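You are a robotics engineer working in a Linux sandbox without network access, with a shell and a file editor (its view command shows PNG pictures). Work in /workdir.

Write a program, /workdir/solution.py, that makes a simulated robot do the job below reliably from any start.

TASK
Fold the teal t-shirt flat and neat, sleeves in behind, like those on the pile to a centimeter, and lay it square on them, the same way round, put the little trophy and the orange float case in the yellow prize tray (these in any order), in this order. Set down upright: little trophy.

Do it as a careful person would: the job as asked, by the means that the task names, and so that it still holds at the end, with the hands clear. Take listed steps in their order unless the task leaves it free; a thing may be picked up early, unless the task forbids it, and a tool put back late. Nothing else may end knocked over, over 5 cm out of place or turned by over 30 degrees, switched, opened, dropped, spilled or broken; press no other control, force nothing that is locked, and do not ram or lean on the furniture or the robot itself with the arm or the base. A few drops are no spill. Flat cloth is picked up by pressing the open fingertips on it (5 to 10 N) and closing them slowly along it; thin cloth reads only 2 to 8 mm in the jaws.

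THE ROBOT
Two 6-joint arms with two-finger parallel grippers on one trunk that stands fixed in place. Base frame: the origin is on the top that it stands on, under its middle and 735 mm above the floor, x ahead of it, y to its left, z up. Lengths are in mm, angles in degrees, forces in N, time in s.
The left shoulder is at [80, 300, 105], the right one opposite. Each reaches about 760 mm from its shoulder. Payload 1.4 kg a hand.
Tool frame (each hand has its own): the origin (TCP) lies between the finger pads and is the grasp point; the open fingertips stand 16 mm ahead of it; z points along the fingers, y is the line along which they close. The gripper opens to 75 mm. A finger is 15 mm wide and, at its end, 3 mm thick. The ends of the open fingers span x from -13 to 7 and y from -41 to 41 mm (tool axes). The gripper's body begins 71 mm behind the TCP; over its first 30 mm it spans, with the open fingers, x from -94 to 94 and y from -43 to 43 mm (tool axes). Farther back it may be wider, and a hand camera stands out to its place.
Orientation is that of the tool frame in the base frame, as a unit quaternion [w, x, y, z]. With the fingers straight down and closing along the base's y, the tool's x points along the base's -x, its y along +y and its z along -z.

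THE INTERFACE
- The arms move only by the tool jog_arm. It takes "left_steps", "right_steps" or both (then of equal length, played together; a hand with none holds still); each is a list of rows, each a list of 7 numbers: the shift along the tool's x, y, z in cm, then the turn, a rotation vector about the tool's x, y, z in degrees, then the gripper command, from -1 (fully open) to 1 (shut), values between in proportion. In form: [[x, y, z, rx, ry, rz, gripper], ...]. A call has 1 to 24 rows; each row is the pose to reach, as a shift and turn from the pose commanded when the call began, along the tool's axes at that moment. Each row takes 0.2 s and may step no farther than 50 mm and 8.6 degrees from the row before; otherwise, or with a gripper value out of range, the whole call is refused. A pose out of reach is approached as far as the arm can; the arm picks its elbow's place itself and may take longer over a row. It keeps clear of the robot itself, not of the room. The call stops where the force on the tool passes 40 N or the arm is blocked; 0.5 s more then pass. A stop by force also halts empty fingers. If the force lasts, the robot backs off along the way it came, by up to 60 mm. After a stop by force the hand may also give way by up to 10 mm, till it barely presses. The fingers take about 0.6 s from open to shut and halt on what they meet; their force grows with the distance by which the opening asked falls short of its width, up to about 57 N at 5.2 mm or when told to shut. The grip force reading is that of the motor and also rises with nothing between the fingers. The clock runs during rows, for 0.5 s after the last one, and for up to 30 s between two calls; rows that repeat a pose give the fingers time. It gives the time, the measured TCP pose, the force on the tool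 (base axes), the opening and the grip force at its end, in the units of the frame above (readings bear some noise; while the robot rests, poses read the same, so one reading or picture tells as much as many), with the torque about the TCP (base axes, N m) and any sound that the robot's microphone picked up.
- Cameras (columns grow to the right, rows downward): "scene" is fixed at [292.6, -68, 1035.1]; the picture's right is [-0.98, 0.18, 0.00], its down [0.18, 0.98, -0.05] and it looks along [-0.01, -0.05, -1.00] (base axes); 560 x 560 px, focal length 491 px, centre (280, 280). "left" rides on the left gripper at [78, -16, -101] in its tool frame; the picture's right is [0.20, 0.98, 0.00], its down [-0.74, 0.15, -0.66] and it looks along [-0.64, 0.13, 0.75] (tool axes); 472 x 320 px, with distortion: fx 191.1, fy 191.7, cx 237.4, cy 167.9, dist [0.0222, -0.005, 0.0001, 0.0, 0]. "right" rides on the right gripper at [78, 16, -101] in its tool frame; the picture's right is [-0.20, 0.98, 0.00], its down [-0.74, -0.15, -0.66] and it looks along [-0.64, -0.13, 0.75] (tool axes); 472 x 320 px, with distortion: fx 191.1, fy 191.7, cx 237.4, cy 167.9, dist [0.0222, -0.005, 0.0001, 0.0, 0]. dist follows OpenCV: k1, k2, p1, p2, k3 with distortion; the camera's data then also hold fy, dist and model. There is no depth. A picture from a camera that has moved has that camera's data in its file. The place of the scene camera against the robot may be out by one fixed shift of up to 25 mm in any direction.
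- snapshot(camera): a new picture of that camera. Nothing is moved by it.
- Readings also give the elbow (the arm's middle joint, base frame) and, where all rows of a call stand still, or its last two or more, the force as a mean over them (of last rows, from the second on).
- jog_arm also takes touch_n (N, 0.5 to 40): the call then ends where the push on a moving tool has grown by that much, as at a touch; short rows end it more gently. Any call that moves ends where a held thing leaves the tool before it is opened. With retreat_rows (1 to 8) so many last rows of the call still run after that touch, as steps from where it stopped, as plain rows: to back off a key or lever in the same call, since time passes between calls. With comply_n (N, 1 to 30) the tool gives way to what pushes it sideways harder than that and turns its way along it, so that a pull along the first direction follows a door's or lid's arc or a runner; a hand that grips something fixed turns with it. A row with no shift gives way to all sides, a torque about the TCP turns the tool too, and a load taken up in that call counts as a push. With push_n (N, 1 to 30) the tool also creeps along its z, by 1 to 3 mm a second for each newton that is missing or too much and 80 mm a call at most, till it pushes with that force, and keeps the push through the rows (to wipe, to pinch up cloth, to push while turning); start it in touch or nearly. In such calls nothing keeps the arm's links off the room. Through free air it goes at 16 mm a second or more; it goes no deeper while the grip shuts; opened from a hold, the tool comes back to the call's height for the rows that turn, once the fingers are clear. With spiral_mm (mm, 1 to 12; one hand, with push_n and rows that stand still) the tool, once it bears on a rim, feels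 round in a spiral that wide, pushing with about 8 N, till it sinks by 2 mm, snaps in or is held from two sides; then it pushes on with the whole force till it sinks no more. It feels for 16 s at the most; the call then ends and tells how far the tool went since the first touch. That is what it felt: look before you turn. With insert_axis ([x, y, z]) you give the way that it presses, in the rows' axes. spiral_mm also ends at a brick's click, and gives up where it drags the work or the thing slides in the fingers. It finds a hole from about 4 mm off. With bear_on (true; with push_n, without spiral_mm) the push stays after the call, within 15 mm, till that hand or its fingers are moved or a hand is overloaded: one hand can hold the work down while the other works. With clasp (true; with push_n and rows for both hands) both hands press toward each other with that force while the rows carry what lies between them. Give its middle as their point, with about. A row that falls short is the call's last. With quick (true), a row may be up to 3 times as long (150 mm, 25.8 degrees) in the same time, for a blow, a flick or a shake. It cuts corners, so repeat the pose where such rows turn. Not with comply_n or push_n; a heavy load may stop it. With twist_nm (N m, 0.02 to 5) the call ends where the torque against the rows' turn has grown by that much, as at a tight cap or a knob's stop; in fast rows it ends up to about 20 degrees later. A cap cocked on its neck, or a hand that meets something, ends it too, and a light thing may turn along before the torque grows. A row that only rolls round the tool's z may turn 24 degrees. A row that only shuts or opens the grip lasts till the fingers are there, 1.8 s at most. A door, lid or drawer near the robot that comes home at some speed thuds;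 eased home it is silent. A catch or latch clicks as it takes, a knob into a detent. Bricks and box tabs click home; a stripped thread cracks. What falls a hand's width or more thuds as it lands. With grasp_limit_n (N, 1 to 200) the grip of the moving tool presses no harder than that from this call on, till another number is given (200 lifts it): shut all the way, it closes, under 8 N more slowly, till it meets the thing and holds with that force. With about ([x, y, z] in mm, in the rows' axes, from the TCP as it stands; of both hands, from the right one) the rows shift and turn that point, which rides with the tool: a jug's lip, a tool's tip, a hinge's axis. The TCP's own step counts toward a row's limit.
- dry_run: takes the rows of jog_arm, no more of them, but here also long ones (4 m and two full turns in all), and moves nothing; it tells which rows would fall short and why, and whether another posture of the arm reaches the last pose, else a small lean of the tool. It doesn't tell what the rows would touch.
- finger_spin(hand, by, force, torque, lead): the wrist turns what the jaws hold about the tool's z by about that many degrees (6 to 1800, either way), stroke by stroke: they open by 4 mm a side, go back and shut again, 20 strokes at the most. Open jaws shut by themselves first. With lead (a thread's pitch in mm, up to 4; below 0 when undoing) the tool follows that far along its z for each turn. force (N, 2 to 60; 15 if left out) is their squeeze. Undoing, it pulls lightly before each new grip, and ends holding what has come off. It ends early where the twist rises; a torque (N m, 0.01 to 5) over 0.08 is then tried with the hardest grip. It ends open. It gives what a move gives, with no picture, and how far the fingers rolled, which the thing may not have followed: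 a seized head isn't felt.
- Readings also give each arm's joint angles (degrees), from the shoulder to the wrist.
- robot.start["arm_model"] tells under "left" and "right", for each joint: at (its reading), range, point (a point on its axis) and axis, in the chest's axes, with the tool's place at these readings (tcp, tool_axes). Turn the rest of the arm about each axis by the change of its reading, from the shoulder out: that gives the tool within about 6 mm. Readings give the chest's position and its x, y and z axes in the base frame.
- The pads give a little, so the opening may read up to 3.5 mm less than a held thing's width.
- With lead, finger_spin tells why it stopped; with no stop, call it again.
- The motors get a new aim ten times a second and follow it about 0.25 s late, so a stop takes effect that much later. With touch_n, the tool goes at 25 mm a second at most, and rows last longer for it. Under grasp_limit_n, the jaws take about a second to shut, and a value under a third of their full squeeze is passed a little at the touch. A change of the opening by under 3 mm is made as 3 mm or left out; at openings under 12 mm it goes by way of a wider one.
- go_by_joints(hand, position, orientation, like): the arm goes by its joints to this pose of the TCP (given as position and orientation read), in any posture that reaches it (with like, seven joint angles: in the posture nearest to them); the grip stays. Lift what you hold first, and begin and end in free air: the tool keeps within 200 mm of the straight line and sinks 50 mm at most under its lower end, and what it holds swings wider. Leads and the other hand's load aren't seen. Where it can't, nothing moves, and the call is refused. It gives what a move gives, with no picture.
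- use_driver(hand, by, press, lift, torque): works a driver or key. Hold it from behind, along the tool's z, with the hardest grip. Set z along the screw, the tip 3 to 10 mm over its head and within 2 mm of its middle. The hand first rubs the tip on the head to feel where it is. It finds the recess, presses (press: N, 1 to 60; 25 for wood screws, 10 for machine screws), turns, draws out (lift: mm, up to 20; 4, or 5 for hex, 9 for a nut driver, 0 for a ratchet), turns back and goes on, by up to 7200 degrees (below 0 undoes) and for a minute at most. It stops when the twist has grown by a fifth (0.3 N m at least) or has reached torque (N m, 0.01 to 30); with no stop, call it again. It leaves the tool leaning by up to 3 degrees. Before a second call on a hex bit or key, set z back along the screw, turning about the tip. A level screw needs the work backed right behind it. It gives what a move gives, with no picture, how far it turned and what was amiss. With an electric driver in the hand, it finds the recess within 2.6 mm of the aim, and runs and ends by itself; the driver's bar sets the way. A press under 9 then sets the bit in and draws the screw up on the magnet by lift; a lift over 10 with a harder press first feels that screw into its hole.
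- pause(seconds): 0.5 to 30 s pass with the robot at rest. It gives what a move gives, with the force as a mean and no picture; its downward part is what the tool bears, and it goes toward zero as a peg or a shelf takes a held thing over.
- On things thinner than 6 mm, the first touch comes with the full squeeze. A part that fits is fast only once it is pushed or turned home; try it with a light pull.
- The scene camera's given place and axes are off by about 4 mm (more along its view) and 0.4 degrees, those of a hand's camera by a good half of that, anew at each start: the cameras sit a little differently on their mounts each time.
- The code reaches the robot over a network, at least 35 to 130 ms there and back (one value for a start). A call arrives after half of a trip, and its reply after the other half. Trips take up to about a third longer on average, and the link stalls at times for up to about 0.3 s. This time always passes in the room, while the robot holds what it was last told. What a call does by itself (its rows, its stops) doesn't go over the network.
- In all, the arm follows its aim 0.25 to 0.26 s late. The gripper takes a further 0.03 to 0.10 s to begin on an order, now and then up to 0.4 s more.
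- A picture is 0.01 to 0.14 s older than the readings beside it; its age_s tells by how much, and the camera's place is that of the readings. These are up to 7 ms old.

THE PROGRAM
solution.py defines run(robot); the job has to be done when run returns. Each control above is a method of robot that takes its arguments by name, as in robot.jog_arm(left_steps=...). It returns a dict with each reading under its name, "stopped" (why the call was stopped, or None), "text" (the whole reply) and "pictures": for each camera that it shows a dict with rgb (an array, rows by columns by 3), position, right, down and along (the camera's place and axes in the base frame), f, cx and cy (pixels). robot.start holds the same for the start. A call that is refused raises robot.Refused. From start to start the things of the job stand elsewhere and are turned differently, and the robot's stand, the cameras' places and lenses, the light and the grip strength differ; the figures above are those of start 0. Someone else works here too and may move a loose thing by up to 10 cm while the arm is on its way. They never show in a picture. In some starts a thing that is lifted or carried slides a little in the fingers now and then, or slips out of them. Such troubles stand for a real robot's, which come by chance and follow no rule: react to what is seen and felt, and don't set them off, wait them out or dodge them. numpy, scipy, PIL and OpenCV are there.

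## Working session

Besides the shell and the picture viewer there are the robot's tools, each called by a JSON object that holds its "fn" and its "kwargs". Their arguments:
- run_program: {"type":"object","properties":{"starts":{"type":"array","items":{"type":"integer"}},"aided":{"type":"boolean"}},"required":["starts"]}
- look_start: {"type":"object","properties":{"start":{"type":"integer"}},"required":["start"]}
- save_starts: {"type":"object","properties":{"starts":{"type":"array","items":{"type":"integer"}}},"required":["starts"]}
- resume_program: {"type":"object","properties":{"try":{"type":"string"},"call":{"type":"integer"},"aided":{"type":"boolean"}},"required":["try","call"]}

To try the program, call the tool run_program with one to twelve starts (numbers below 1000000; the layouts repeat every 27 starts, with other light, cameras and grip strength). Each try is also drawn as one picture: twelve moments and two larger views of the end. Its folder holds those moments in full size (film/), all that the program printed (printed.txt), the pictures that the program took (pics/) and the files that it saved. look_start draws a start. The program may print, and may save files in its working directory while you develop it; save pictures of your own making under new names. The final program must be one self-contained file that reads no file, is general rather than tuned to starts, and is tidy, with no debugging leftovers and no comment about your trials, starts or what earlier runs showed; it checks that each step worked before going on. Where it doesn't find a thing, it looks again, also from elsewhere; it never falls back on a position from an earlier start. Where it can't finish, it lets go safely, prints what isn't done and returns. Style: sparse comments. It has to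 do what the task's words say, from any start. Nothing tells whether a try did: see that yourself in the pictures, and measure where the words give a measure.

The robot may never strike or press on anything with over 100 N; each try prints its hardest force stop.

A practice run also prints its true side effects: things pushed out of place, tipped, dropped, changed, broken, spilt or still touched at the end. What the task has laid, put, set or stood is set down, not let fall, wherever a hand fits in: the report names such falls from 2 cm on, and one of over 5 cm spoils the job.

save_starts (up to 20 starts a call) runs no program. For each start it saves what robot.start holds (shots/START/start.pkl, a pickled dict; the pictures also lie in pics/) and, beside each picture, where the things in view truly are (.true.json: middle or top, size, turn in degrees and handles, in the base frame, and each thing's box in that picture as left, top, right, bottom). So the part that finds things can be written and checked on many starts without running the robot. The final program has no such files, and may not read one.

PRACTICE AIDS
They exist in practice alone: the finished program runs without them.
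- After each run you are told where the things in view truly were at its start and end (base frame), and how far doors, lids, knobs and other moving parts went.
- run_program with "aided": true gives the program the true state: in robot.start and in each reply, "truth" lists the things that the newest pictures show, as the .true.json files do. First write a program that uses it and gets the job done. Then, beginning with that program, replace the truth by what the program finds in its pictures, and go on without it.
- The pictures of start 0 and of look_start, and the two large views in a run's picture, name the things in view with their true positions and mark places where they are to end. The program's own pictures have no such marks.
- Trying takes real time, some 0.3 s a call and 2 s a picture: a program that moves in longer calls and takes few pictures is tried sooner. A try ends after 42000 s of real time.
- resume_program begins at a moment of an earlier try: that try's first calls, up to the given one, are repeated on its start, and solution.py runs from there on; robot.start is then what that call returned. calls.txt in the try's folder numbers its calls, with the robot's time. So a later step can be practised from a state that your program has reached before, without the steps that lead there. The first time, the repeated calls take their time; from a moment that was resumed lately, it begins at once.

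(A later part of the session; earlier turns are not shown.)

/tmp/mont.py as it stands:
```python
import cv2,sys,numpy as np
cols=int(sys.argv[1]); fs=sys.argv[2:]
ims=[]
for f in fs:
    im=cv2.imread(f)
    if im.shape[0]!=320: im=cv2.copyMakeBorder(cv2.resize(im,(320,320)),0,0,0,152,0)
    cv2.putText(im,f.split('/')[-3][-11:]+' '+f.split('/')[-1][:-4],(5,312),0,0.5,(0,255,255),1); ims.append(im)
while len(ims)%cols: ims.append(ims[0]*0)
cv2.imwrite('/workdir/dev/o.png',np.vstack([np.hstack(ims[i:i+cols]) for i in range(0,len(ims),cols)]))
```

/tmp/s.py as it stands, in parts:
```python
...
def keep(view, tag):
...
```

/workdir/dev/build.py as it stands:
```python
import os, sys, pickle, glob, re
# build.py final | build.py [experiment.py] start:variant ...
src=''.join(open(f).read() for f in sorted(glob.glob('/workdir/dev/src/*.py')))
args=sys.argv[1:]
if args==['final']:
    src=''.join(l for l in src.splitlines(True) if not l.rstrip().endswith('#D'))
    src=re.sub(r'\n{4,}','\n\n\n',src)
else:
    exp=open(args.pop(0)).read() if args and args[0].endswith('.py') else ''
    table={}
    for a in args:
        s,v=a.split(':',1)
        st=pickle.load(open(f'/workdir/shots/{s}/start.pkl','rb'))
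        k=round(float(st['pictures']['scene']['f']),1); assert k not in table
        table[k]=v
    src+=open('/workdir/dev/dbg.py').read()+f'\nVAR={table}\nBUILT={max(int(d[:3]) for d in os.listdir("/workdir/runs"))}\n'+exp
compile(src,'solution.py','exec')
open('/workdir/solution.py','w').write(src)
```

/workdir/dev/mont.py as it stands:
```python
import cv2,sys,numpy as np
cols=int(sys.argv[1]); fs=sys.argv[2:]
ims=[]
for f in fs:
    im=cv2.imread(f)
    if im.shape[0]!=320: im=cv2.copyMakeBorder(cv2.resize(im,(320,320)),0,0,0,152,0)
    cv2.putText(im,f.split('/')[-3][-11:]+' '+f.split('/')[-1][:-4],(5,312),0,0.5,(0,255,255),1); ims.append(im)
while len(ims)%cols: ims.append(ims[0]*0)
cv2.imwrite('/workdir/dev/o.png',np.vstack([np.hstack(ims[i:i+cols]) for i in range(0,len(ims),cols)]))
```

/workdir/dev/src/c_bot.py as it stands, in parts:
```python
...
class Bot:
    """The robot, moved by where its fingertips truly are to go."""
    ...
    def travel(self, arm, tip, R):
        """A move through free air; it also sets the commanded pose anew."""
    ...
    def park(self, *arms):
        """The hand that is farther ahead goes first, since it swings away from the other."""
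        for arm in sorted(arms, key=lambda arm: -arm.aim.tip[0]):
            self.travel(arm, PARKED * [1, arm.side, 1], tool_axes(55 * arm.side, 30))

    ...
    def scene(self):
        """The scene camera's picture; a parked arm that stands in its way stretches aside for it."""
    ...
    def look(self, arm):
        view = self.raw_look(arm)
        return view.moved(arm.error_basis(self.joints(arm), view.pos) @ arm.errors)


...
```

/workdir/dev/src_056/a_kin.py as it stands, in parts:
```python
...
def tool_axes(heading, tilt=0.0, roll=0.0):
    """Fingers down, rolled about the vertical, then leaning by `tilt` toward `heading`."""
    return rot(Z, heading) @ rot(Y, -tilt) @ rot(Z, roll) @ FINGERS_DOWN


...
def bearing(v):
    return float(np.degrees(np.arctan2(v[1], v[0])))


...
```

```bash
cd /workdir; for d in runs/063_*; do echo "$(basename $d) $(grep -E 'CORN (size|beyond)' $d/log.txt | cut -d' ' -f3- | tr '\n' ' ')"; done; python3 dev/f2.py 063 2>&1 | cut -c1-200 | tail -14; N=4 python3 dev/ol.py 063 2>&1 | tail -3
```

```text
063_start124 size [226.8 191.2] beyond [-7.7  4.3  0.4 -7.2] 
063_start205 size [233.2 183. ] beyond [-10.2   2.1  -4.2  -5.2] 
063_start212 size [227.8 181.9] beyond [-1.4 -2.8 -3.6  1.8] 
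063_start240 size [227.6 183.3] beyond [-1.2  5.   3.8 -5.7] 
063_start253 size [232.2 184.4] 
063_start259 size [231.8 183. ] beyond [-9.6  3.2 -0.4  1.3] 
063_start266 size [231.6 187.7] beyond [ 5.6  2.2  6.6 -0.7] 
063_start267 size [225.7 179. ] beyond [-5.   3.   5.2 -9.3] 
063_start272 size [228.1 183.5] beyond [-3.7  2.8  1.1  0.3] 
063_start286 size [232.2 188. ] beyond [-3.8  3.5  1.6 -1.6] 
063_start556 size [232.1 179.7] 
063_start637 size [232.6 185.3] beyond [-10.5   6.2  -3.    0.6] 
63_start124 s 1 e 40 ov nan sl  4, -5,-0.4 top 22 | s-1 e 34 ov nan sl 11, -8, 0.5 top 26 W [174. 178. 178. 176.] pk 40.0
63_start205 s 1 e 39 ov nan sl  4,-10,-0.0 top 21 | s-1 e 43 ov nan sl 14,-17, 2.7 top 24 W [166. 174. 174. 172.] pk 33.0
63_start212 s 1 e 39 ov nan sl  5, -6,-0.6 top 22 | s-1 e 44 ov nan sl 21,-20, 5.2 top 24 W [178. 176. 173. 165.] pk 34.0
63_start240 s 1 e 43 ov nan sl  7, -8,-1.1 top 24 | s-1 e 33 ov   5 sl 11,-19, 3.4 top 22 W [175. 177. 175. 171.] pk 34.0
63_start253 s 1 e 41 ov  -3 sl 12,-12, 2.0 top 21 | s-1 e 35 ov nan sl 10,-15, 2.3 top 26 W [179. 177. 176. 170.] pk 31.0
63_start259 s 1 e 42 ov nan sl  9, -6,-1.6 top 27 | s-1 e 31 ov nan sl 30,-25, 6.7 top 23 W [171. 174. 178. 179.] pk 32.0
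63_start266 s 1 e 39 ov   2 sl  8,-10, 0.3 top 22 | s-1 e 32 ov nan sl 10,-20, 3.9 top 25 W [180. 178. 180. 176.] pk 31.0
63_start267 s 1 e 40 ov   3 sl  6, -7,-0.3 top 23 | s-1 e 37 ov nan sl 22,-24, 4.3 top 25 W [178. 178. 170. 161.] pk 35.0
63_start272 s 1 e 40 ov nan sl  4, -7,-0.3 top 26 | s-1 e 49 ov   7 sl 13,-15, 1.6 top 27 W [171. 173. 169. 169.] pk 37.0
63_start286 s 1 e 40 ov nan sl  6, -8, 0.5 top 23 | s-1 e 35 ov   9 sl  5,-12, 0.1 top 27 W [171. 176. 175. 171.] pk 34.0
63_start556 s 1 e 41 ov  -2 sl  6, -5,-1.4 top 21 | s-1 e 39 ov nan sl  8,-14, 1.7 top 23 W [170. 169. 167. 163.] pk 31.0
63_start637 s 1 e 39 ov nan sl  6,-11,-0.5 top 22 | s-1 e 45 ov nan sl 33,-36,10.4 top 29 W [166. 168. 164. 158.] pk 39.0
    ~~~~~^^^^^^^
  File "<string>", line 18, in sheet
ValueError: max() iterable argument is empty
```

View /workdir/dev/o.png

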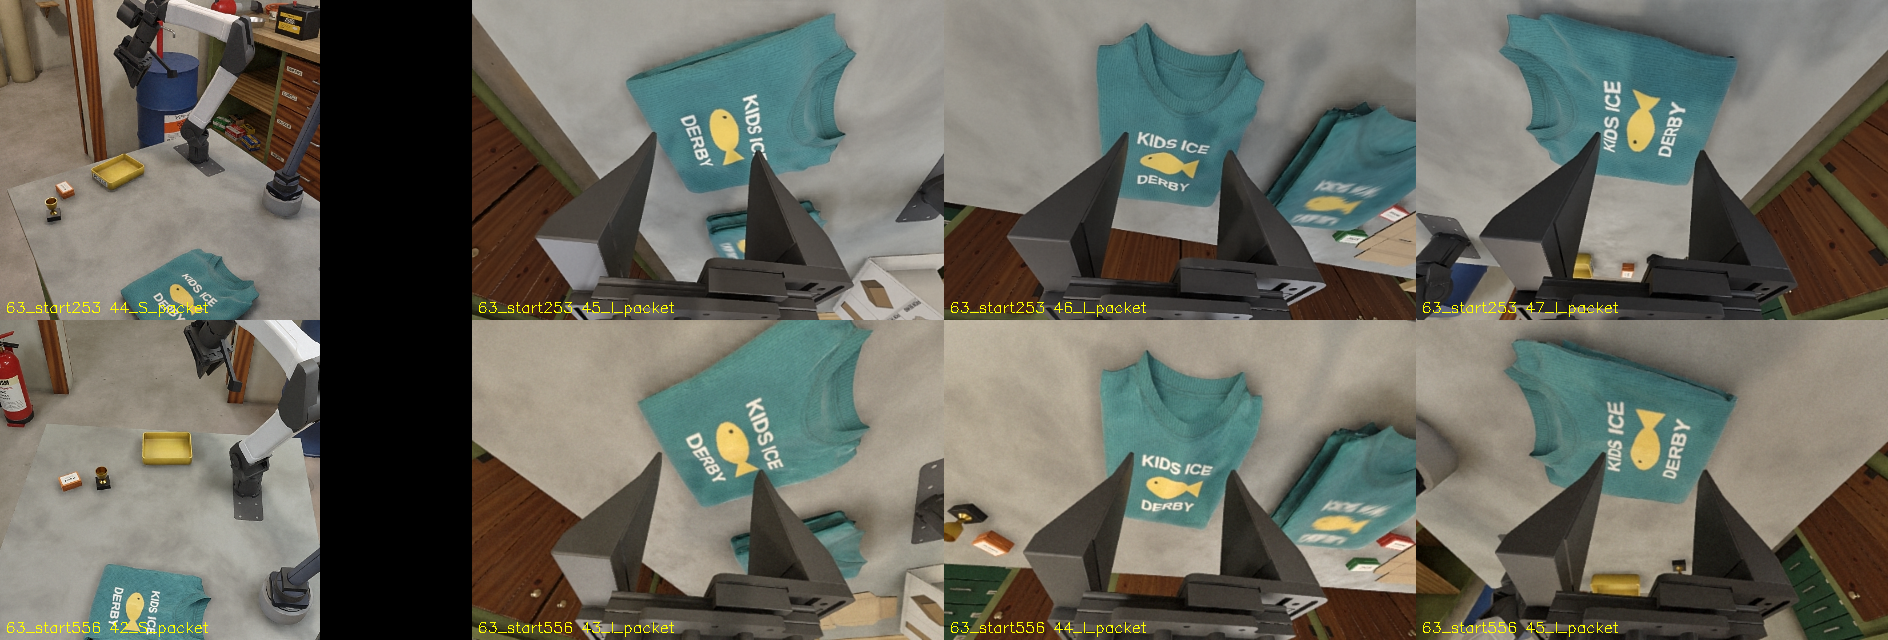

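```bash
cd /workdir; python3 dev/mont.py 4 $(for s in 124 205 259 637 267 266; do ls runs/063_start$s/v/*l_packet.png | tail -4 | sed -n '2p;4p'; done); for s in 124 205 259 637 267 266 212 286; do grep -E "CORN (laid|hand)" runs/063_start$s/log.txt | cut -c1-230; done
```

```text
[3671] CORN hand [ 3.5 58.5] 58.6875222346102
[3773] CORN laid [ -74 -103   64] [122 -85  60] [92 88 62] [-104   62   48] neck [-98. -22.  43.] hem [-68. -30.  52. -74.  15.  51.] top 81.0 pile [-3.   4.2] 3
[4007] CORN hand [ 4.9 59.5] 60.44638568445154
[4051] CORN laid [ -90 -100   47] [116 -89  63] [99 84 57] [-92  54  51] neck [-94.  -9.  44.] hem [-58. -27.  51. -61.  21.  56.] top 81.0 pile [-0.9  2.1] 3
[4047] CORN hand [ 5.2 58. ] 59.98812969158196
[4091] CORN laid [ -89 -107   53] [121 -93  55] [105  85  54] [-105   69   47] neck [-108.  -16.   43.] hem [-60. -40.  50. -62.  22.  50.] top 74.0 pile [-0.3  2.6] 2
[3854] CORN hand [ 4.8 57. ] 59.61729858266828
[3917] CORN laid [-101  -92   57] [103 -89  57] [107  74  52] [-102   77   46] neck [-107.   -4.   43.] hem [-70. -14.  52. -69.   4.  55.] top 79.0 pile [-2.6  4.5] 1
[3910] CORN hand [ 6.8 53.1] 52.63868086958059
[3958] CORN laid [-71 -99  58] [124 -81  56] [111  95  51] [-97  77  48] neck [-83. -16.  43.] hem [-70. -43.  61. -61.  28.  53.] top 80.0 pile [-0.1  2. ] 0
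[3252] CORN hand [ 5.5 65.4] 64.82269417833626
[3313] CORN laid [-82 -98  56] [129 -81  57] [114  95  47] [-99  76  51] neck [-101.   -5.   43.] hem [-55. -39.  51. -48.  14.  49.] top 80.0 pile [3.  0.8] 1
[3831] CORN hand [ 4.1 59.9] 60.36361166017531
[3889] CORN laid [-95 -93  50] [109 -81  48] [109  83  51] [-96  87  45] neck [-105.   -2.   45.] hem [-68. -16.  56. -63.  25.  52.] top 77.0 pile [0.4 2.8] 1
[3619] CORN hand [ 3.4 59.7] 59.887447023602824
[3738] CORN laid [ -86 -106   57] [117 -83  68] [102  89  55] [-100   68   42] neck [-103.  -15.   43.] hem [-60. -24.  50. -67.  24.  51.] top 78.0 pile [-3.3  3.8] 3
```

View /workdir/dev/o.png

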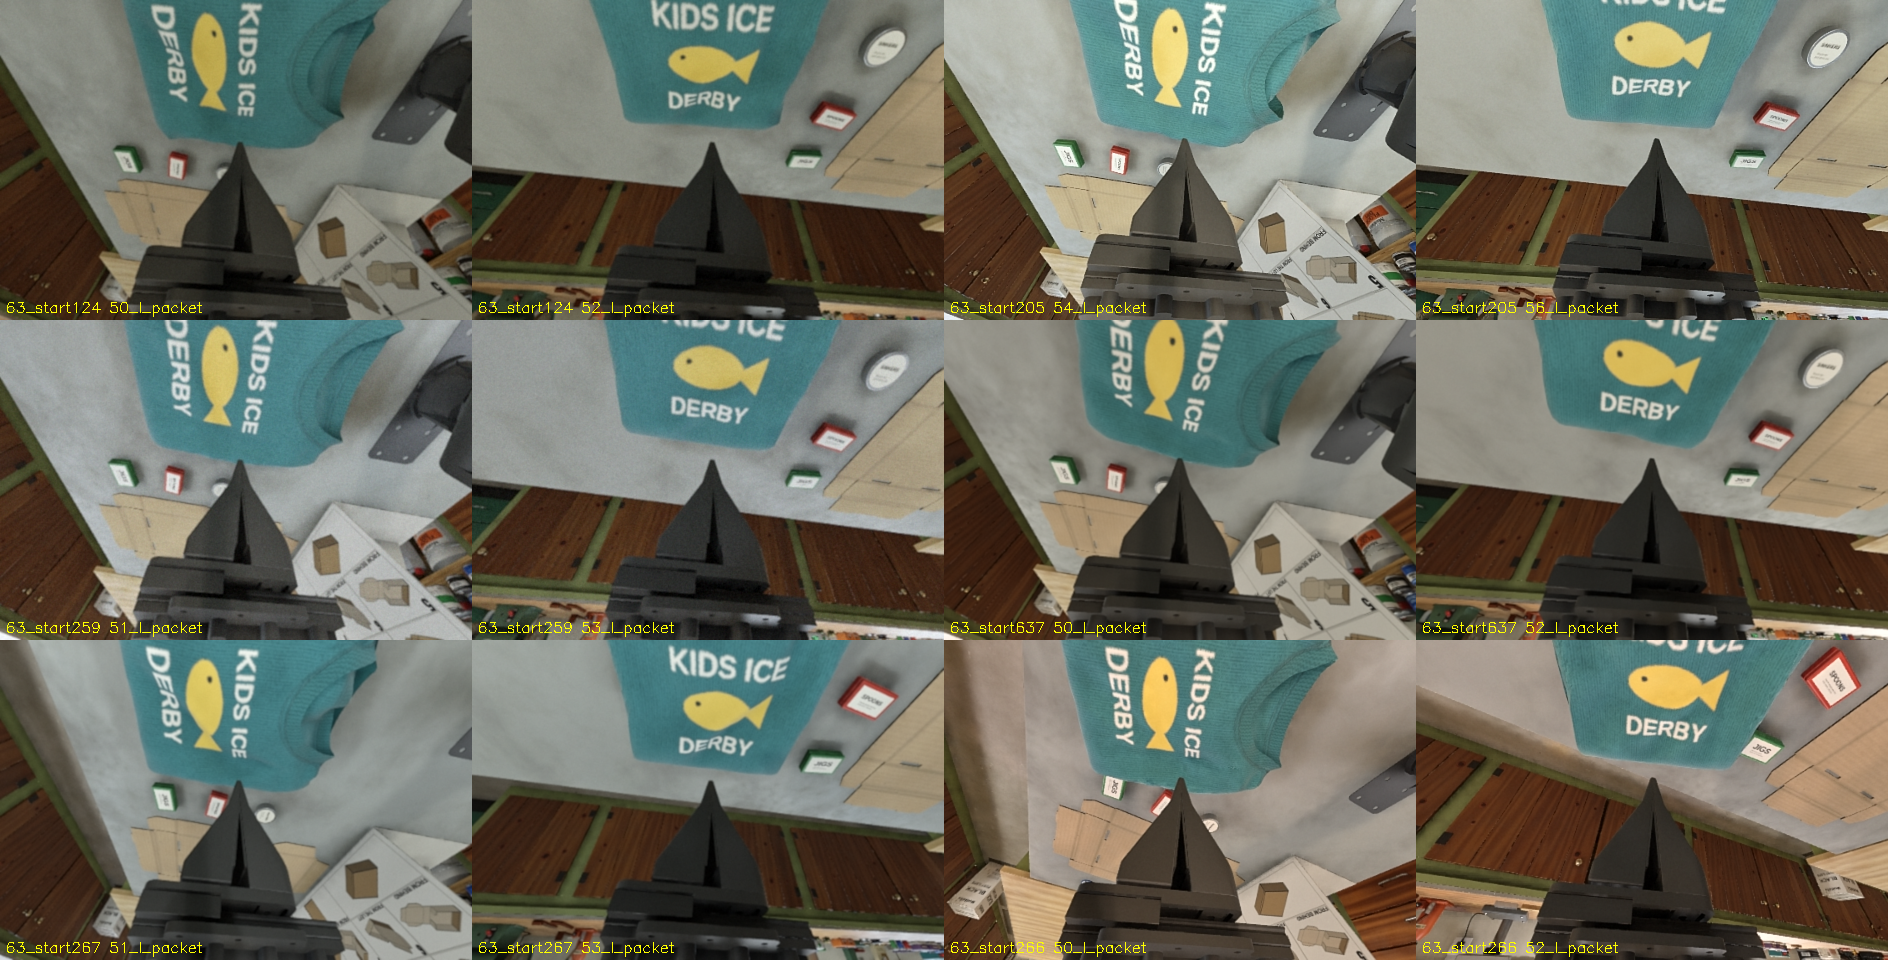

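```bash
cd /workdir; cat > dev/e31.py <<'EOF'


def run(robot):
    bot = Bot(robot)
    bot.park(*bot.arms)
    keep(bot.scene(), 'S_scene')
    arm = bot.right
    for x, y, z, tilt in ((260, -370, 190, 0), (380, -340, 170, 0), (330, -200, 170, 0), (300, -470, 170, 0), (440, -250, 130, 0), (440, -430, 130, 0),
                          (200, -450, 190, 0), (250, -250, 190, 0)):
        tip = np.array([x, y, z], float)
        bot.travel(arm, tip, tool_axes(bearing(tip[:2] - arm.base), tilt))
        keep(bot.look(arm), 'r_out')
    bot.park(arm)
EOF
python3 dev/build.py dev/e31.py; sed -n 1,60p dev/src/a_kin.py | head -90
```

```text
import copy
from collections import namedtuple
from contextlib import suppress

import cv2
import numpy as np
from scipy.ndimage import map_coordinates
from scipy.optimize import least_squares
from scipy.spatial.transform import Rotation
from scipy.stats import theilslopes

X, Y, Z = np.eye(3)
FINGERS_DOWN = np.diag([-1.0, 1.0, -1.0])
TIP = np.array([0.0, 0.0, 16.0])
# Hulls in the tool frame: a shut finger, the gripper's body and its camera.
FINGER = np.array([(x, y, z) for xs, ys, z in (((-9, 9), (-3, 6), 19), ((-34, 16), (-2, 26), -50)) for x in xs for y in ys], float)
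HAND = [np.array([(x, y, z) for x in xs for y in ys for z in zs], float)
        for xs, ys, zs in (((-48, 48), (-58, 58), (-175, -50)), ((40, 102), (-36, 36), (-135, -75)))]


class Trouble(Exception):
    """A step that could not be done."""


class Slip(Trouble):
    """What a hand held has left it."""


def rot(axis, deg):
    x, y, z = axis
    K = np.array([[0, -z, y], [z, 0, -x], [-y, x, 0]])
    a = np.radians(deg)
    return np.eye(3) + np.sin(a) * K + (1 - np.cos(a)) * K @ K


def turn(vector):
    angle = np.linalg.norm(vector)
    return rot(vector / angle, angle) if angle > 1e-9 else np.eye(3)


def turn_vector(R):
    return np.degrees(Rotation.from_matrix(R).as_rotvec())


def tool_axes(heading, tilt=0.0, roll=0.0):
    """Fingers down, rolled about the vertical, then leaning by `tilt` toward `heading`."""
    return rot(Z, heading) @ rot(Y, -tilt) @ rot(Z, roll) @ FINGERS_DOWN


def from_quat(q):
    return Rotation.from_quat([q[1], q[2], q[3], q[0]]).as_matrix()


def to_quat(R):
    x, y, z, w = Rotation.from_matrix(R).as_quat()
    return [float(w), float(x), float(y), float(z)]


def bearing(v):
    return float(np.degrees(np.arctan2(v[1], v[0])))
```

{"fn": "run_program", "kwargs": {"starts": [124,205,212,637,286,253,556,200,201,202,203,204], "aided": true}}

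```text
start 124: the program ran to its end; ended at 18 s after 22 calls; force stops 0; side effects: none; picture: runs/064_start124/film.png
truly, at the start (base frame, mm): teal t-shirt middle [356.0, -60.0, 2.0], its own corners (two of the hem, then the upper outer ends) [[587.0, 107.0, 2.0], [587.0, -226.0, 2.0], [241.0, -312.0, 3.0], [241.0, 192.0, 3.0]], the middle of its top edge [153.0, -60.0, 2.0], 100% lying open; little trophy middle [422.0, -282.0, 26.0], turned 106.0 degrees; derby tray top [270.0, -409.0, 4.0], turned 95.0 degrees; orange float case middle [503.0, -276.0, 11.0], turned 30.0 degrees; folded teal t-shirt middle [287.0, 323.0, 31.0], turned 89.0 degrees; folded teal t-shirt middle [289.0, 322.0, 10.0], turned 86.0 degrees; yellow prize tray middle [270.0, -409.0, 14.0], turned 95.0 degrees; spoon case middle [392.0, 507.0, 8.0], turned 82.0 degrees; sinker tin middle [302.0, 505.0, 8.0], turned 90.0 degrees; jig case middle [482.0, 510.0, 8.0], turned 96.0 degrees; flat box left side middle [399.0, 591.0, 2.0], turned to 0.0 degrees (shut 90.0, open 0.0); flat box left back ear middle [305.0, 591.0, 2.0], turned to 0.0 degrees (shut 90.0, open 0.0); flat box left front ear middle [495.0, 591.0, 2.0], turned to -0.0 degrees (shut 90.0, open 0.0); flat box middle [399.0, 705.0, 2.0], turned 90.0 degrees; flat box front wall middle [493.0, 705.0, 2.0], turned to -0.0 degrees (shut 90.0, open 0.0); flat box wall top middle [519.0, 705.0, 2.0], turned to -0.0 degrees (shut 90.0, open 0.0)
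truly, at the end (base frame, mm): teal t-shirt middle [356.0, -60.0, 2.0], its own corners (two of the hem, then the upper outer ends) [[587.0, 107.0, 2.0], [587.0, -226.0, 2.0], [241.0, -312.0, 3.0], [241.0, 192.0, 3.0]], the middle of its top edge [153.0, -60.0, 2.0], 100% lying open; little trophy middle [422.0, -282.0, 26.0], turned 106.0 degrees; derby tray top [270.0, -409.0, 4.0], turned 95.0 degrees; orange float case middle [503.0, -276.0, 11.0], turned 30.0 degrees; yellow prize tray middle [270.0, -409.0, 14.0], turned 95.0 degrees; sinker tin middle [302.0, 505.0, 8.0], turned 90.0 degrees; flat box left back ear middle [305.0, 591.0, 2.0], turned to 0.0 degrees (shut 90.0, open 0.0); folded teal t-shirt middle [287.0, 323.0, 31.0], turned 89.0 degrees; folded teal t-shirt middle [289.0, 322.0, 10.0], turned 86.0 degrees; spoon case middle [392.0, 507.0, 8.0], turned 82.0 degrees; flat box left side middle [399.0, 591.0, 2.0], turned to 0.0 degrees (shut 90.0, open 0.0); flat box middle [399.0, 705.0, 2.0], turned 90.0 degrees; jig case middle [482.0, 510.0, 8.0], turned 96.0 degrees; flat box left front ear middle [495.0, 591.0, 2.0], turned to -0.0 degrees (shut 90.0, open 0.0); flat box front wall middle [493.0, 705.0, 2.0], turned to -0.0 degrees (shut 90.0, open 0.0)
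truly, parts that move: flat box left side turns from 90 (shut) to 0 (open) degrees: 0 at the start, 0 to 0 on the way, 0 at the end; flat box left back ear turns from 90 (shut) to 0 (open) degrees: 0 at the start, 0 to 0 on the way, 0 at the end; flat box left front ear turns from 90 (shut) to 0 (open) degrees: -0 at the start, -0 to -0 on the way, -0 at the end; flat box front wall turns from 90 (shut) to 0 (open) degrees: -0 at the start, -0 to -0 on the way, -0 at the end; flat box wall top turns from 90 (shut) to 0 (open) degrees: -0 at the start, -0 to -0 on the way, -0 at the end

start 205: the program ran to its end; ended at 18 s after 22 calls; force stops 0; side effects: none; picture: runs/064_start205/film.png
truly, at the start (base frame, mm): teal t-shirt middle [356.0, -60.0, 2.0], its own corners (two of the hem, then the upper outer ends) [[587.0, 107.0, 2.0], [587.0, -226.0, 2.0], [241.0, -312.0, 3.0], [241.0, 192.0, 3.0]], the middle of its top edge [153.0, -60.0, 2.0], 100% lying open; little trophy middle [422.0, -282.0, 26.0], turned 106.0 degrees; derby tray top [270.0, -409.0, 4.0], turned 95.0 degrees; orange float case middle [503.0, -276.0, 11.0], turned 30.0 degrees; folded teal t-shirt middle [287.0, 323.0, 31.0], turned 89.0 degrees; folded teal t-shirt middle [289.0, 322.0, 10.0], turned 86.0 degrees; yellow prize tray middle [270.0, -409.0, 14.0], turned 95.0 degrees; spoon case middle [392.0, 507.0, 8.0], turned 82.0 degrees; sinker tin middle [302.0, 505.0, 8.0], turned 90.0 degrees; jig case middle [482.0, 510.0, 8.0], turned 96.0 degrees; flat box left side middle [399.0, 591.0, 2.0], turned to 0.0 degrees (shut 90.0, open 0.0); flat box left front ear middle [495.0, 591.0, 2.0], turned to -0.0 degrees (shut 90.0, open 0.0); flat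 box middle [399.0, 705.0, 2.0], turned 90.0 degrees; flat box front wall middle [493.0, 705.0, 2.0], turned to -0.0 degrees (shut 90.0, open 0.0); flat box wall top middle [519.0, 705.0, 2.0], turned to -0.0 degrees (shut 90.0, open 0.0); flat box inner wall middle [544.0, 705.0, 2.0], turned to 0.0 degrees (shut 90.0, open 0.0)
truly, at the end (base frame, mm): teal t-shirt middle [356.0, -60.0, 2.0], its own corners (two of the hem, then the upper outer ends) [[587.0, 107.0, 2.0], [587.0, -226.0, 2.0], [241.0, -312.0, 3.0], [241.0, 192.0, 3.0]], the middle of its top edge [153.0, -60.0, 2.0], 100% lying open; little trophy middle [422.0, -282.0, 26.0], turned 106.0 degrees; derby tray top [270.0, -409.0, 4.0], turned 95.0 degrees; orange float case middle [503.0, -276.0, 11.0], turned 30.0 degrees; yellow prize tray middle [270.0, -409.0, 14.0], turned 95.0 degrees; sinker tin middle [302.0, 505.0, 8.0], turned 90.0 degrees; folded teal t-shirt middle [287.0, 323.0, 31.0], turned 89.0 degrees; folded teal t-shirt middle [289.0, 322.0, 10.0], turned 86.0 degrees; spoon case middle [392.0, 507.0, 8.0], turned 82.0 degrees; flat box left side middle [399.0, 591.0, 2.0], turned to 0.0 degrees (shut 90.0, open 0.0); flat box middle [399.0, 705.0, 2.0], turned 90.0 degrees; jig case middle [482.0, 510.0, 8.0], turned 96.0 degrees; flat box left front ear middle [495.0, 591.0, 2.0], turned to -0.0 degrees (shut 90.0, open 0.0); flat box front wall middle [493.0, 705.0, 2.0], turned to -0.0 degrees (shut 90.0, open 0.0)
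truly, parts that move: flat box left side turns from 90 (shut) to 0 (open) degrees: 0 at the start, 0 to 0 on the way, 0 at the end; flat box left front ear turns from 90 (shut) to 0 (open) degrees: -0 at the start, -0 to -0 on the way, -0 at the end; flat box front wall turns from 90 (shut) to 0 (open) degrees: -0 at the start, -0 to -0 on the way, -0 at the end; flat box wall top turns from 90 (shut) to 0 (open) degrees: -0 at the start, -0 to -0 on the way, -0 at the end; flat box inner wall turns from 90 (shut) to 0 (open) degrees: 0 at the start, 0 to 0 on the way, 0 at the end

start 212: the program ran to its end; ended at 19 s after 22 calls; force stops 0; side effects: none; picture: runs/064_start212/film.png
truly, at the start (base frame, mm): teal t-shirt middle [306.0, -10.0, 2.0], its own corners (two of the hem, then the upper outer ends) [[537.0, 157.0, 2.0], [537.0, -176.0, 2.0], [191.0, -262.0, 3.0], [191.0, 242.0, 3.0]], the middle of its top edge [103.0, -10.0, 2.0], 100% lying open; little trophy middle [444.0, -355.0, 26.0], turned 144.0 degrees; derby tray top [270.0, -369.0, 4.0], turned 97.0 degrees; orange float case middle [529.0, -338.0, 11.0], turned -40.0 degrees; folded teal t-shirt middle [378.0, 389.0, 31.0], turned 107.0 degrees; folded teal t-shirt middle [379.0, 382.0, 10.0], turned 104.0 degrees; yellow prize tray middle [270.0, -369.0, 14.0], turned 97.0 degrees; spoon case middle [342.0, 557.0, 8.0], turned 82.0 degrees; jig case middle [432.0, 560.0, 8.0], turned 96.0 degrees; sinker tin middle [252.0, 555.0, 8.0], turned 90.0 degrees; flat box left side middle [349.0, 641.0, 2.0], turned to 0.0 degrees (shut 90.0, open 0.0); flat box left front ear middle [445.0, 641.0, 2.0], turned to -0.0 degrees (shut 90.0, open 0.0)
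truly, at the end (base frame, mm): teal t-shirt middle [306.0, -10.0, 2.0], its own corners (two of the hem, then the upper outer ends) [[537.0, 157.0, 2.0], [537.0, -176.0, 2.0], [191.0, -262.0, 3.0], [191.0, 242.0, 3.0]], the middle of its top edge [103.0, -10.0, 2.0], 100% lying open; little trophy middle [444.0, -355.0, 26.0], turned 144.0 degrees; derby tray top [270.0, -369.0, 4.0], turned 97.0 degrees; orange float case middle [529.0, -338.0, 11.0], turned -40.0 degrees; sinker tin middle [252.0, 555.0, 8.0], turned 90.0 degrees; yellow prize tray middle [270.0, -369.0, 14.0], turned 97.0 degrees; flat box left lid wing middle [163.0, 651.0, 2.0], turned to 0.0 degrees (shut 90.0, open 0.0); spoon case middle [342.0, 557.0, 8.0], turned 82.0 degrees; flat box left back ear middle [255.0, 641.0, 2.0], turned to 0.0 degrees (shut 90.0, open 0.0); folded teal t-shirt middle [378.0, 389.0, 31.0], turned 107.0 degrees; folded teal t-shirt middle [379.0, 382.0, 10.0], turned 104.0 degrees; flat box left side middle [349.0, 641.0, 2.0], turned to 0.0 degrees (shut 90.0, open 0.0); jig case middle [432.0, 560.0, 8.0], turned 96.0 degrees; flat box lid middle [165.0, 755.0, 2.0], turned to -0.0 degrees (shut 90.0, open 0.0); flat box back wall middle [254.0, 755.0, 2.0], turned to -0.0 degrees (shut 90.0, open 0.0); flat box left front ear middle [445.0, 641.0, 2.0], turned to -0.0 degrees (shut 90.0, open 0.0)
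truly, parts that move: flat box left side turns from 90 (shut) to 0 (open) degrees: 0 at the start, 0 to 0 on the way, 0 at the end; flat box left front ear turns from 90 (shut) to 0 (open) degrees: -0 at the start, -0 to -0 on the way, -0 at the end; flat box back wall turns from 90 (shut) to 0 (open) degrees: -0 at the start, -0 to -0 on the way, -0 at the end; flat box front wall turns from 90 (shut) to 0 (open) degrees: -0 at the start, -0 to -0 on the way, -0 at the end; flat box left lid wing turns from 90 (shut) to 0 (open) degrees: 0 at the start, 0 to 0 on the way, 0 at the end; flat box left back ear turns from 90 (shut) to 0 (open) degrees: 0 at the start, 0 to 0 on the way, 0 at the end; flat box lid turns from 90 (shut) to 0 (open) degrees: -0 at the start, -0 to -0 on the way, -0 at the end

start 637: the program ran to its end; ended at 21 s after 22 calls; force stops 0; side effects: none; picture: runs/064_start637/film.png
truly, at the start (base frame, mm): teal t-shirt middle [356.0, -60.0, 2.0], its own corners (two of the hem, then the upper outer ends) [[587.0, 107.0, 2.0], [587.0, -226.0, 2.0], [241.0, -312.0, 3.0], [241.0, 192.0, 3.0]], the middle of its top edge [153.0, -60.0, 2.0], 100% lying open; little trophy middle [422.0, -282.0, 26.0], turned 106.0 degrees; derby tray top [270.0, -409.0, 4.0], turned 95.0 degrees; orange float case middle [503.0, -276.0, 11.0], turned 30.0 degrees; folded teal t-shirt middle [287.0, 323.0, 31.0], turned 89.0 degrees; folded teal t-shirt middle [289.0, 322.0, 10.0], turned 86.0 degrees; yellow prize tray middle [270.0, -409.0, 14.0], turned 95.0 degrees; spoon case middle [392.0, 507.0, 8.0], turned 82.0 degrees; sinker tin middle [302.0, 505.0, 8.0], turned 90.0 degrees; jig case middle [482.0, 510.0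, 8.0], turned 96.0 degrees; flat box left side middle [399.0, 591.0, 2.0], turned to 0.0 degrees (shut 90.0, open 0.0); flat box left back ear middle [305.0, 591.0, 2.0], turned to 0.0 degrees (shut 90.0, open 0.0); flat box left front ear middle [495.0, 591.0, 2.0], turned to -0.0 degrees (shut 90.0, open 0.0); flat box middle [399.0, 705.0, 2.0], turned 90.0 degrees; flat box front wall middle [493.0, 705.0, 2.0], turned to -0.0 degrees (shut 90.0, open 0.0); flat box wall top middle [519.0, 705.0, 2.0], turned to -0.0 degrees (shut 90.0, open 0.0)
truly, at the end (base frame, mm): teal t-shirt middle [356.0, -60.0, 2.0], its own corners (two of the hem, then the upper outer ends) [[587.0, 107.0, 2.0], [587.0, -226.0, 2.0], [241.0, -312.0, 3.0], [241.0, 192.0, 3.0]], the middle of its top edge [153.0, -60.0, 2.0], 100% lying open; little trophy middle [422.0, -282.0, 26.0], turned 106.0 degrees; derby tray top [270.0, -409.0, 4.0], turned 95.0 degrees; orange float case middle [503.0, -276.0, 11.0], turned 30.0 degrees; yellow prize tray middle [270.0, -409.0, 14.0], turned 95.0 degrees; sinker tin middle [302.0, 505.0, 8.0], turned 90.0 degrees; flat box left back ear middle [305.0, 591.0, 2.0], turned to 0.0 degrees (shut 90.0, open 0.0); folded teal t-shirt middle [287.0, 323.0, 31.0], turned 89.0 degrees; folded teal t-shirt middle [289.0, 322.0, 10.0], turned 86.0 degrees; spoon case middle [392.0, 507.0, 8.0], turned 82.0 degrees; flat box left side middle [399.0, 591.0, 2.0], turned to 0.0 degrees (shut 90.0, open 0.0); flat box middle [399.0, 705.0, 2.0], turned 90.0 degrees; jig case middle [482.0, 510.0, 8.0], turned 96.0 degrees; flat box left front ear middle [495.0, 591.0, 2.0], turned to -0.0 degrees (shut 90.0, open 0.0); flat box front wall middle [493.0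, 705.0, 2.0], turned to -0.0 degrees (shut 90.0, open 0.0)
truly, parts that move: flat box left side turns from 90 (shut) to 0 (open) degrees: 0 at the start, 0 to 0 on the way, 0 at the end; flat box left back ear turns from 90 (shut) to 0 (open) degrees: 0 at the start, 0 to 0 on the way, 0 at the end; flat box left front ear turns from 90 (shut) to 0 (open) degrees: -0 at the start, -0 to -0 on the way, -0 at the end; flat box front wall turns from 90 (shut) to 0 (open) degrees: -0 at the start, -0 to -0 on the way, -0 at the end; flat box wall top turns from 90 (shut) to 0 (open) degrees: -0 at the start, -0 to -0 on the way, -0 at the end

start 286: the program ran to its end; ended at 16 s after 20 calls; force stops 0; side effects: none; picture: runs/064_start286/film.png
truly, at the start (base frame, mm): teal t-shirt middle [356.0, -60.0, 2.0], its own corners (two of the hem, then the upper outer ends) [[587.0, 107.0, 2.0], [587.0, -226.0, 2.0], [241.0, -312.0, 3.0], [241.0, 192.0, 3.0]], the middle of its top edge [153.0, -60.0, 2.0], 100% lying open; little trophy middle [422.0, -282.0, 26.0], turned 106.0 degrees; derby tray top [270.0, -409.0, 4.0], turned 95.0 degrees; orange float case middle [503.0, -276.0, 11.0], turned 30.0 degrees; folded teal t-shirt middle [287.0, 323.0, 31.0], turned 89.0 degrees; folded teal t-shirt middle [289.0, 322.0, 10.0], turned 86.0 degrees; yellow prize tray middle [270.0, -409.0, 14.0], turned 95.0 degrees; spoon case middle [392.0, 507.0, 8.0], turned 82.0 degrees; sinker tin middle [302.0, 505.0, 8.0], turned 90.0 degrees; jig case middle [482.0, 510.0, 8.0], turned 96.0 degrees; flat box left side middle [399.0, 591.0, 2.0], turned to 0.0 degrees (shut 90.0, open 0.0); flat box left front ear middle [495.0, 591.0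, 2.0], turned to -0.0 degrees (shut 90.0, open 0.0); flat box middle [399.0, 705.0, 2.0], turned 90.0 degrees; flat box front wall middle [493.0, 705.0, 2.0], turned to -0.0 degrees (shut 90.0, open 0.0); flat box wall top middle [519.0, 705.0, 2.0], turned to -0.0 degrees (shut 90.0, open 0.0); flat box inner wall middle [544.0, 705.0, 2.0], turned to 0.0 degrees (shut 90.0, open 0.0)
truly, at the end (base frame, mm): teal t-shirt middle [356.0, -60.0, 2.0], its own corners (two of the hem, then the upper outer ends) [[587.0, 107.0, 2.0], [587.0, -226.0, 2.0], [241.0, -312.0, 3.0], [241.0, 192.0, 3.0]], the middle of its top edge [153.0, -60.0, 2.0], 100% lying open; little trophy middle [422.0, -282.0, 26.0], turned 106.0 degrees; derby tray top [270.0, -409.0, 4.0], turned 95.0 degrees; orange float case middle [503.0, -276.0, 11.0], turned 30.0 degrees; yellow prize tray middle [270.0, -409.0, 14.0], turned 95.0 degrees; flat box left lid wing middle [213.0, 601.0, 2.0], turned to 0.0 degrees (shut 90.0, open 0.0); sinker tin middle [302.0, 505.0, 8.0], turned 90.0 degrees; folded teal t-shirt middle [287.0, 323.0, 31.0], turned 89.0 degrees; box leaflet middle [3.0, 705.0, 133.0], turned 90.0 degrees; folded teal t-shirt middle [289.0, 322.0, 10.0], turned 86.0 degrees; flat box lid flap middle [131.0, 705.0, 2.0], turned to 0.0 degrees (shut 90.0, open 0.0); flat box lid middle [215.0, 705.0, 2.0], turned to -0.0 degrees (shut 90.0, open 0.0); spoon case middle [392.0, 507.0, 8.0], turned 82.0 degrees; flat box left side middle [399.0, 591.0, 2.0], turned to 0.0 degrees (shut 90.0, open 0.0); flat box middle [399.0, 705.0, 2.0], turned 90.0 degrees; jig case middle [482.0, 510.0, 8.0], turned 96.0 degrees
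truly, parts that move: flat box left side turns from 90 (shut) to 0 (open) degrees: 0 at the start, 0 to 0 on the way, 0 at the end; flat box left front ear turns from 90 (shut) to 0 (open) degrees: -0 at the start, -0 to -0 on the way, -0 at the end; flat box front wall turns from 90 (shut) to 0 (open) degrees: -0 at the start, -0 to -0 on the way, -0 at the end; flat box wall top turns from 90 (shut) to 0 (open) degrees: -0 at the start, -0 to -0 on the way, -0 at the end; flat box inner wall turns from 90 (shut) to 0 (open) degrees: 0 at the start, 0 to 0 on the way, 0 at the end; flat box left lid wing turns from 90 (shut) to 0 (open) degrees: 0 at the start, 0 to 0 on the way, 0 at the end; flat box lid turns from 90 (shut) to 0 (open) degrees: -0 at the start, -0 to -0 on the way, -0 at the end; flat box lid flap turns from 90 (shut) to 0 (open) degrees: 0 at the start, 0 to 0 on the way, 0 at the end

start 253: the program ran to its end; ended at 16 s after 20 calls; force stops 0; side effects: none; picture: runs/064_start253/film.png
truly, at the start (base frame, mm): teal t-shirt middle [347.0, -18.0, 2.0], its own corners (two of the hem, then the upper outer ends) [[576.0, 152.0, 2.0], [581.0, -181.0, 2.0], [236.0, -272.0, 3.0], [229.0, 233.0, 3.0]], the middle of its top edge [144.0, -21.0, 2.0], 100% lying open; little trophy middle [541.0, -260.0, 26.0], turned 75.0 degrees; derby tray top [319.0, -345.0, 4.0], turned 103.0 degrees; orange float case middle [484.0, -341.0, 11.0], turned -83.0 degrees; folded teal t-shirt middle [346.0, 392.0, 31.0], turned 97.0 degrees; folded teal t-shirt middle [346.0, 385.0, 10.0], turned 94.0 degrees; yellow prize tray middle [319.0, -345.0, 14.0], turned 103.0 degrees; spoon case middle [392.0, 557.0, 8.0], turned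 82.0 degrees; jig case middle [482.0, 560.0, 8.0], turned 96.0 degrees; flat box left side middle [399.0, 641.0, 2.0], turned to 0.0 degrees (shut 90.0, open 0.0); flat box left front ear middle [495.0, 641.0, 2.0], turned to -0.0 degrees (shut 90.0, open 0.0)
truly, at the end (base frame, mm): teal t-shirt middle [347.0, -18.0, 2.0], its own corners (two of the hem, then the upper outer ends) [[576.0, 152.0, 2.0], [581.0, -181.0, 2.0], [236.0, -272.0, 3.0], [229.0, 233.0, 3.0]], the middle of its top edge [144.0, -21.0, 2.0], 100% lying open; little trophy middle [541.0, -260.0, 26.0], turned 75.0 degrees; derby tray top [319.0, -345.0, 4.0], turned 103.0 degrees; orange float case middle [484.0, -341.0, 11.0], turned -83.0 degrees; folded teal t-shirt middle [346.0, 392.0, 31.0], turned 97.0 degrees; folded teal t-shirt middle [346.0, 385.0, 10.0], turned 94.0 degrees; yellow prize tray middle [319.0, -345.0, 14.0], turned 103.0 degrees; spoon case middle [392.0, 557.0, 8.0], turned 82.0 degrees; flat box left side middle [399.0, 641.0, 2.0], turned to 0.0 degrees (shut 90.0, open 0.0); jig case middle [482.0, 560.0, 8.0], turned 96.0 degrees; flat box middle [399.0, 755.0, 2.0], turned 90.0 degrees; flat box left front ear middle [495.0, 641.0, 2.0], turned to -0.0 degrees (shut 90.0, open 0.0)
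truly, parts that move: flat box left side turns from 90 (shut) to 0 (open) degrees: 0 at the start, 0 to 0 on the way, 0 at the end; flat box left front ear turns from 90 (shut) to 0 (open) degrees: -0 at the start, -0 to -0 on the way, -0 at the end

start 556: the program ran to its end; ended at 15 s after 20 calls; force stops 0; side effects: none; picture: runs/064_start556/film.png
truly, at the start (base frame, mm): teal t-shirt middle [356.0, -60.0, 2.0], its own corners (two of the hem, then the upper outer ends) [[587.0, 107.0, 2.0], [587.0, -226.0, 2.0], [241.0, -312.0, 3.0], [241.0, 192.0, 3.0]], the middle of its top edge [153.0, -60.0, 2.0], 100% lying open; little trophy middle [422.0, -282.0, 26.0], turned 106.0 degrees; derby tray top [270.0, -409.0, 4.0], turned 95.0 degrees; orange float case middle [503.0, -276.0, 11.0], turned 30.0 degrees; folded teal t-shirt middle [287.0, 323.0, 31.0], turned 89.0 degrees; folded teal t-shirt middle [289.0, 322.0, 10.0], turned 86.0 degrees; yellow prize tray middle [270.0, -409.0, 14.0], turned 95.0 degrees; spoon case middle [392.0, 507.0, 8.0], turned 82.0 degrees; sinker tin middle [302.0, 505.0, 8.0], turned 90.0 degrees; jig case middle [482.0, 510.0, 8.0], turned 96.0 degrees; flat box left side middle [399.0, 591.0, 2.0], turned to 0.0 degrees (shut 90.0, open 0.0); flat box left front ear middle [495.0, 591.0, 2.0], turned to -0.0 degrees (shut 90.0, open 0.0); flat box middle [399.0, 705.0, 2.0], turned 90.0 degrees; flat box front wall middle [493.0, 705.0, 2.0], turned to -0.0 degrees (shut 90.0, open 0.0); flat box wall top middle [519.0, 705.0, 2.0], turned to -0.0 degrees (shut 90.0, open 0.0); flat box inner wall middle [544.0, 705.0, 2.0], turned to 0.0 degrees (shut 90.0, open 0.0)
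truly, at the end (base frame, mm): teal t-shirt middle [356.0, -60.0, 2.0], its own corners (two of the hem, then the upper outer ends) [[587.0, 107.0, 2.0], [587.0, -226.0, 2.0], [241.0, -312.0, 3.0], [241.0, 192.0, 3.0]], the middle of its top edge [153.0, -60.0, 2.0], 100% lying open; little trophy middle [422.0, -282.0, 26.0], turned 106.0 degrees; derby tray top [270.0, -409.0, 4.0], turned 95.0 degrees; orange float case middle [503.0, -276.0, 11.0], turned 30.0 degrees; yellow prize tray middle [270.0, -409.0, 14.0], turned 95.0 degrees; sinker tin middle [302.0, 505.0, 8.0], turned 90.0 degrees; folded teal t-shirt middle [287.0, 323.0, 31.0], turned 89.0 degrees; folded teal t-shirt middle [289.0, 322.0, 10.0], turned 86.0 degrees; spoon case middle [392.0, 507.0, 8.0], turned 82.0 degrees; flat box left side middle [399.0, 591.0, 2.0], turned to 0.0 degrees (shut 90.0, open 0.0); flat box middle [399.0, 705.0, 2.0], turned 90.0 degrees; jig case middle [482.0, 510.0, 8.0], turned 96.0 degrees; flat box left front ear middle [495.0, 591.0, 2.0], turned to -0.0 degrees (shut 90.0, open 0.0); flat box front wall middle [493.0, 705.0, 2.0], turned to -0.0 degrees (shut 90.0, open 0.0)
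truly, parts that move: flat box left side turns from 90 (shut) to 0 (open) degrees: 0 at the start, 0 to 0 on the way, 0 at the end; flat box left front ear turns from 90 (shut) to 0 (open) degrees: -0 at the start, -0 to -0 on the way, -0 at the end; flat box front wall turns from 90 (shut) to 0 (open) degrees: -0 at the start, -0 to -0 on the way, -0 at the end; flat box wall top turns from 90 (shut) to 0 (open) degrees: -0 at the start, -0 to -0 on the way, -0 at the end; flat box inner wall turns from 90 (shut) to 0 (open) degrees: 0 at the start, 0 to 0 on the way, 0 at the end

start 200: the program ran to its end; ended at 15 s after 20 calls; force stops 0; side effects: none; picture: runs/064_start200/film.png
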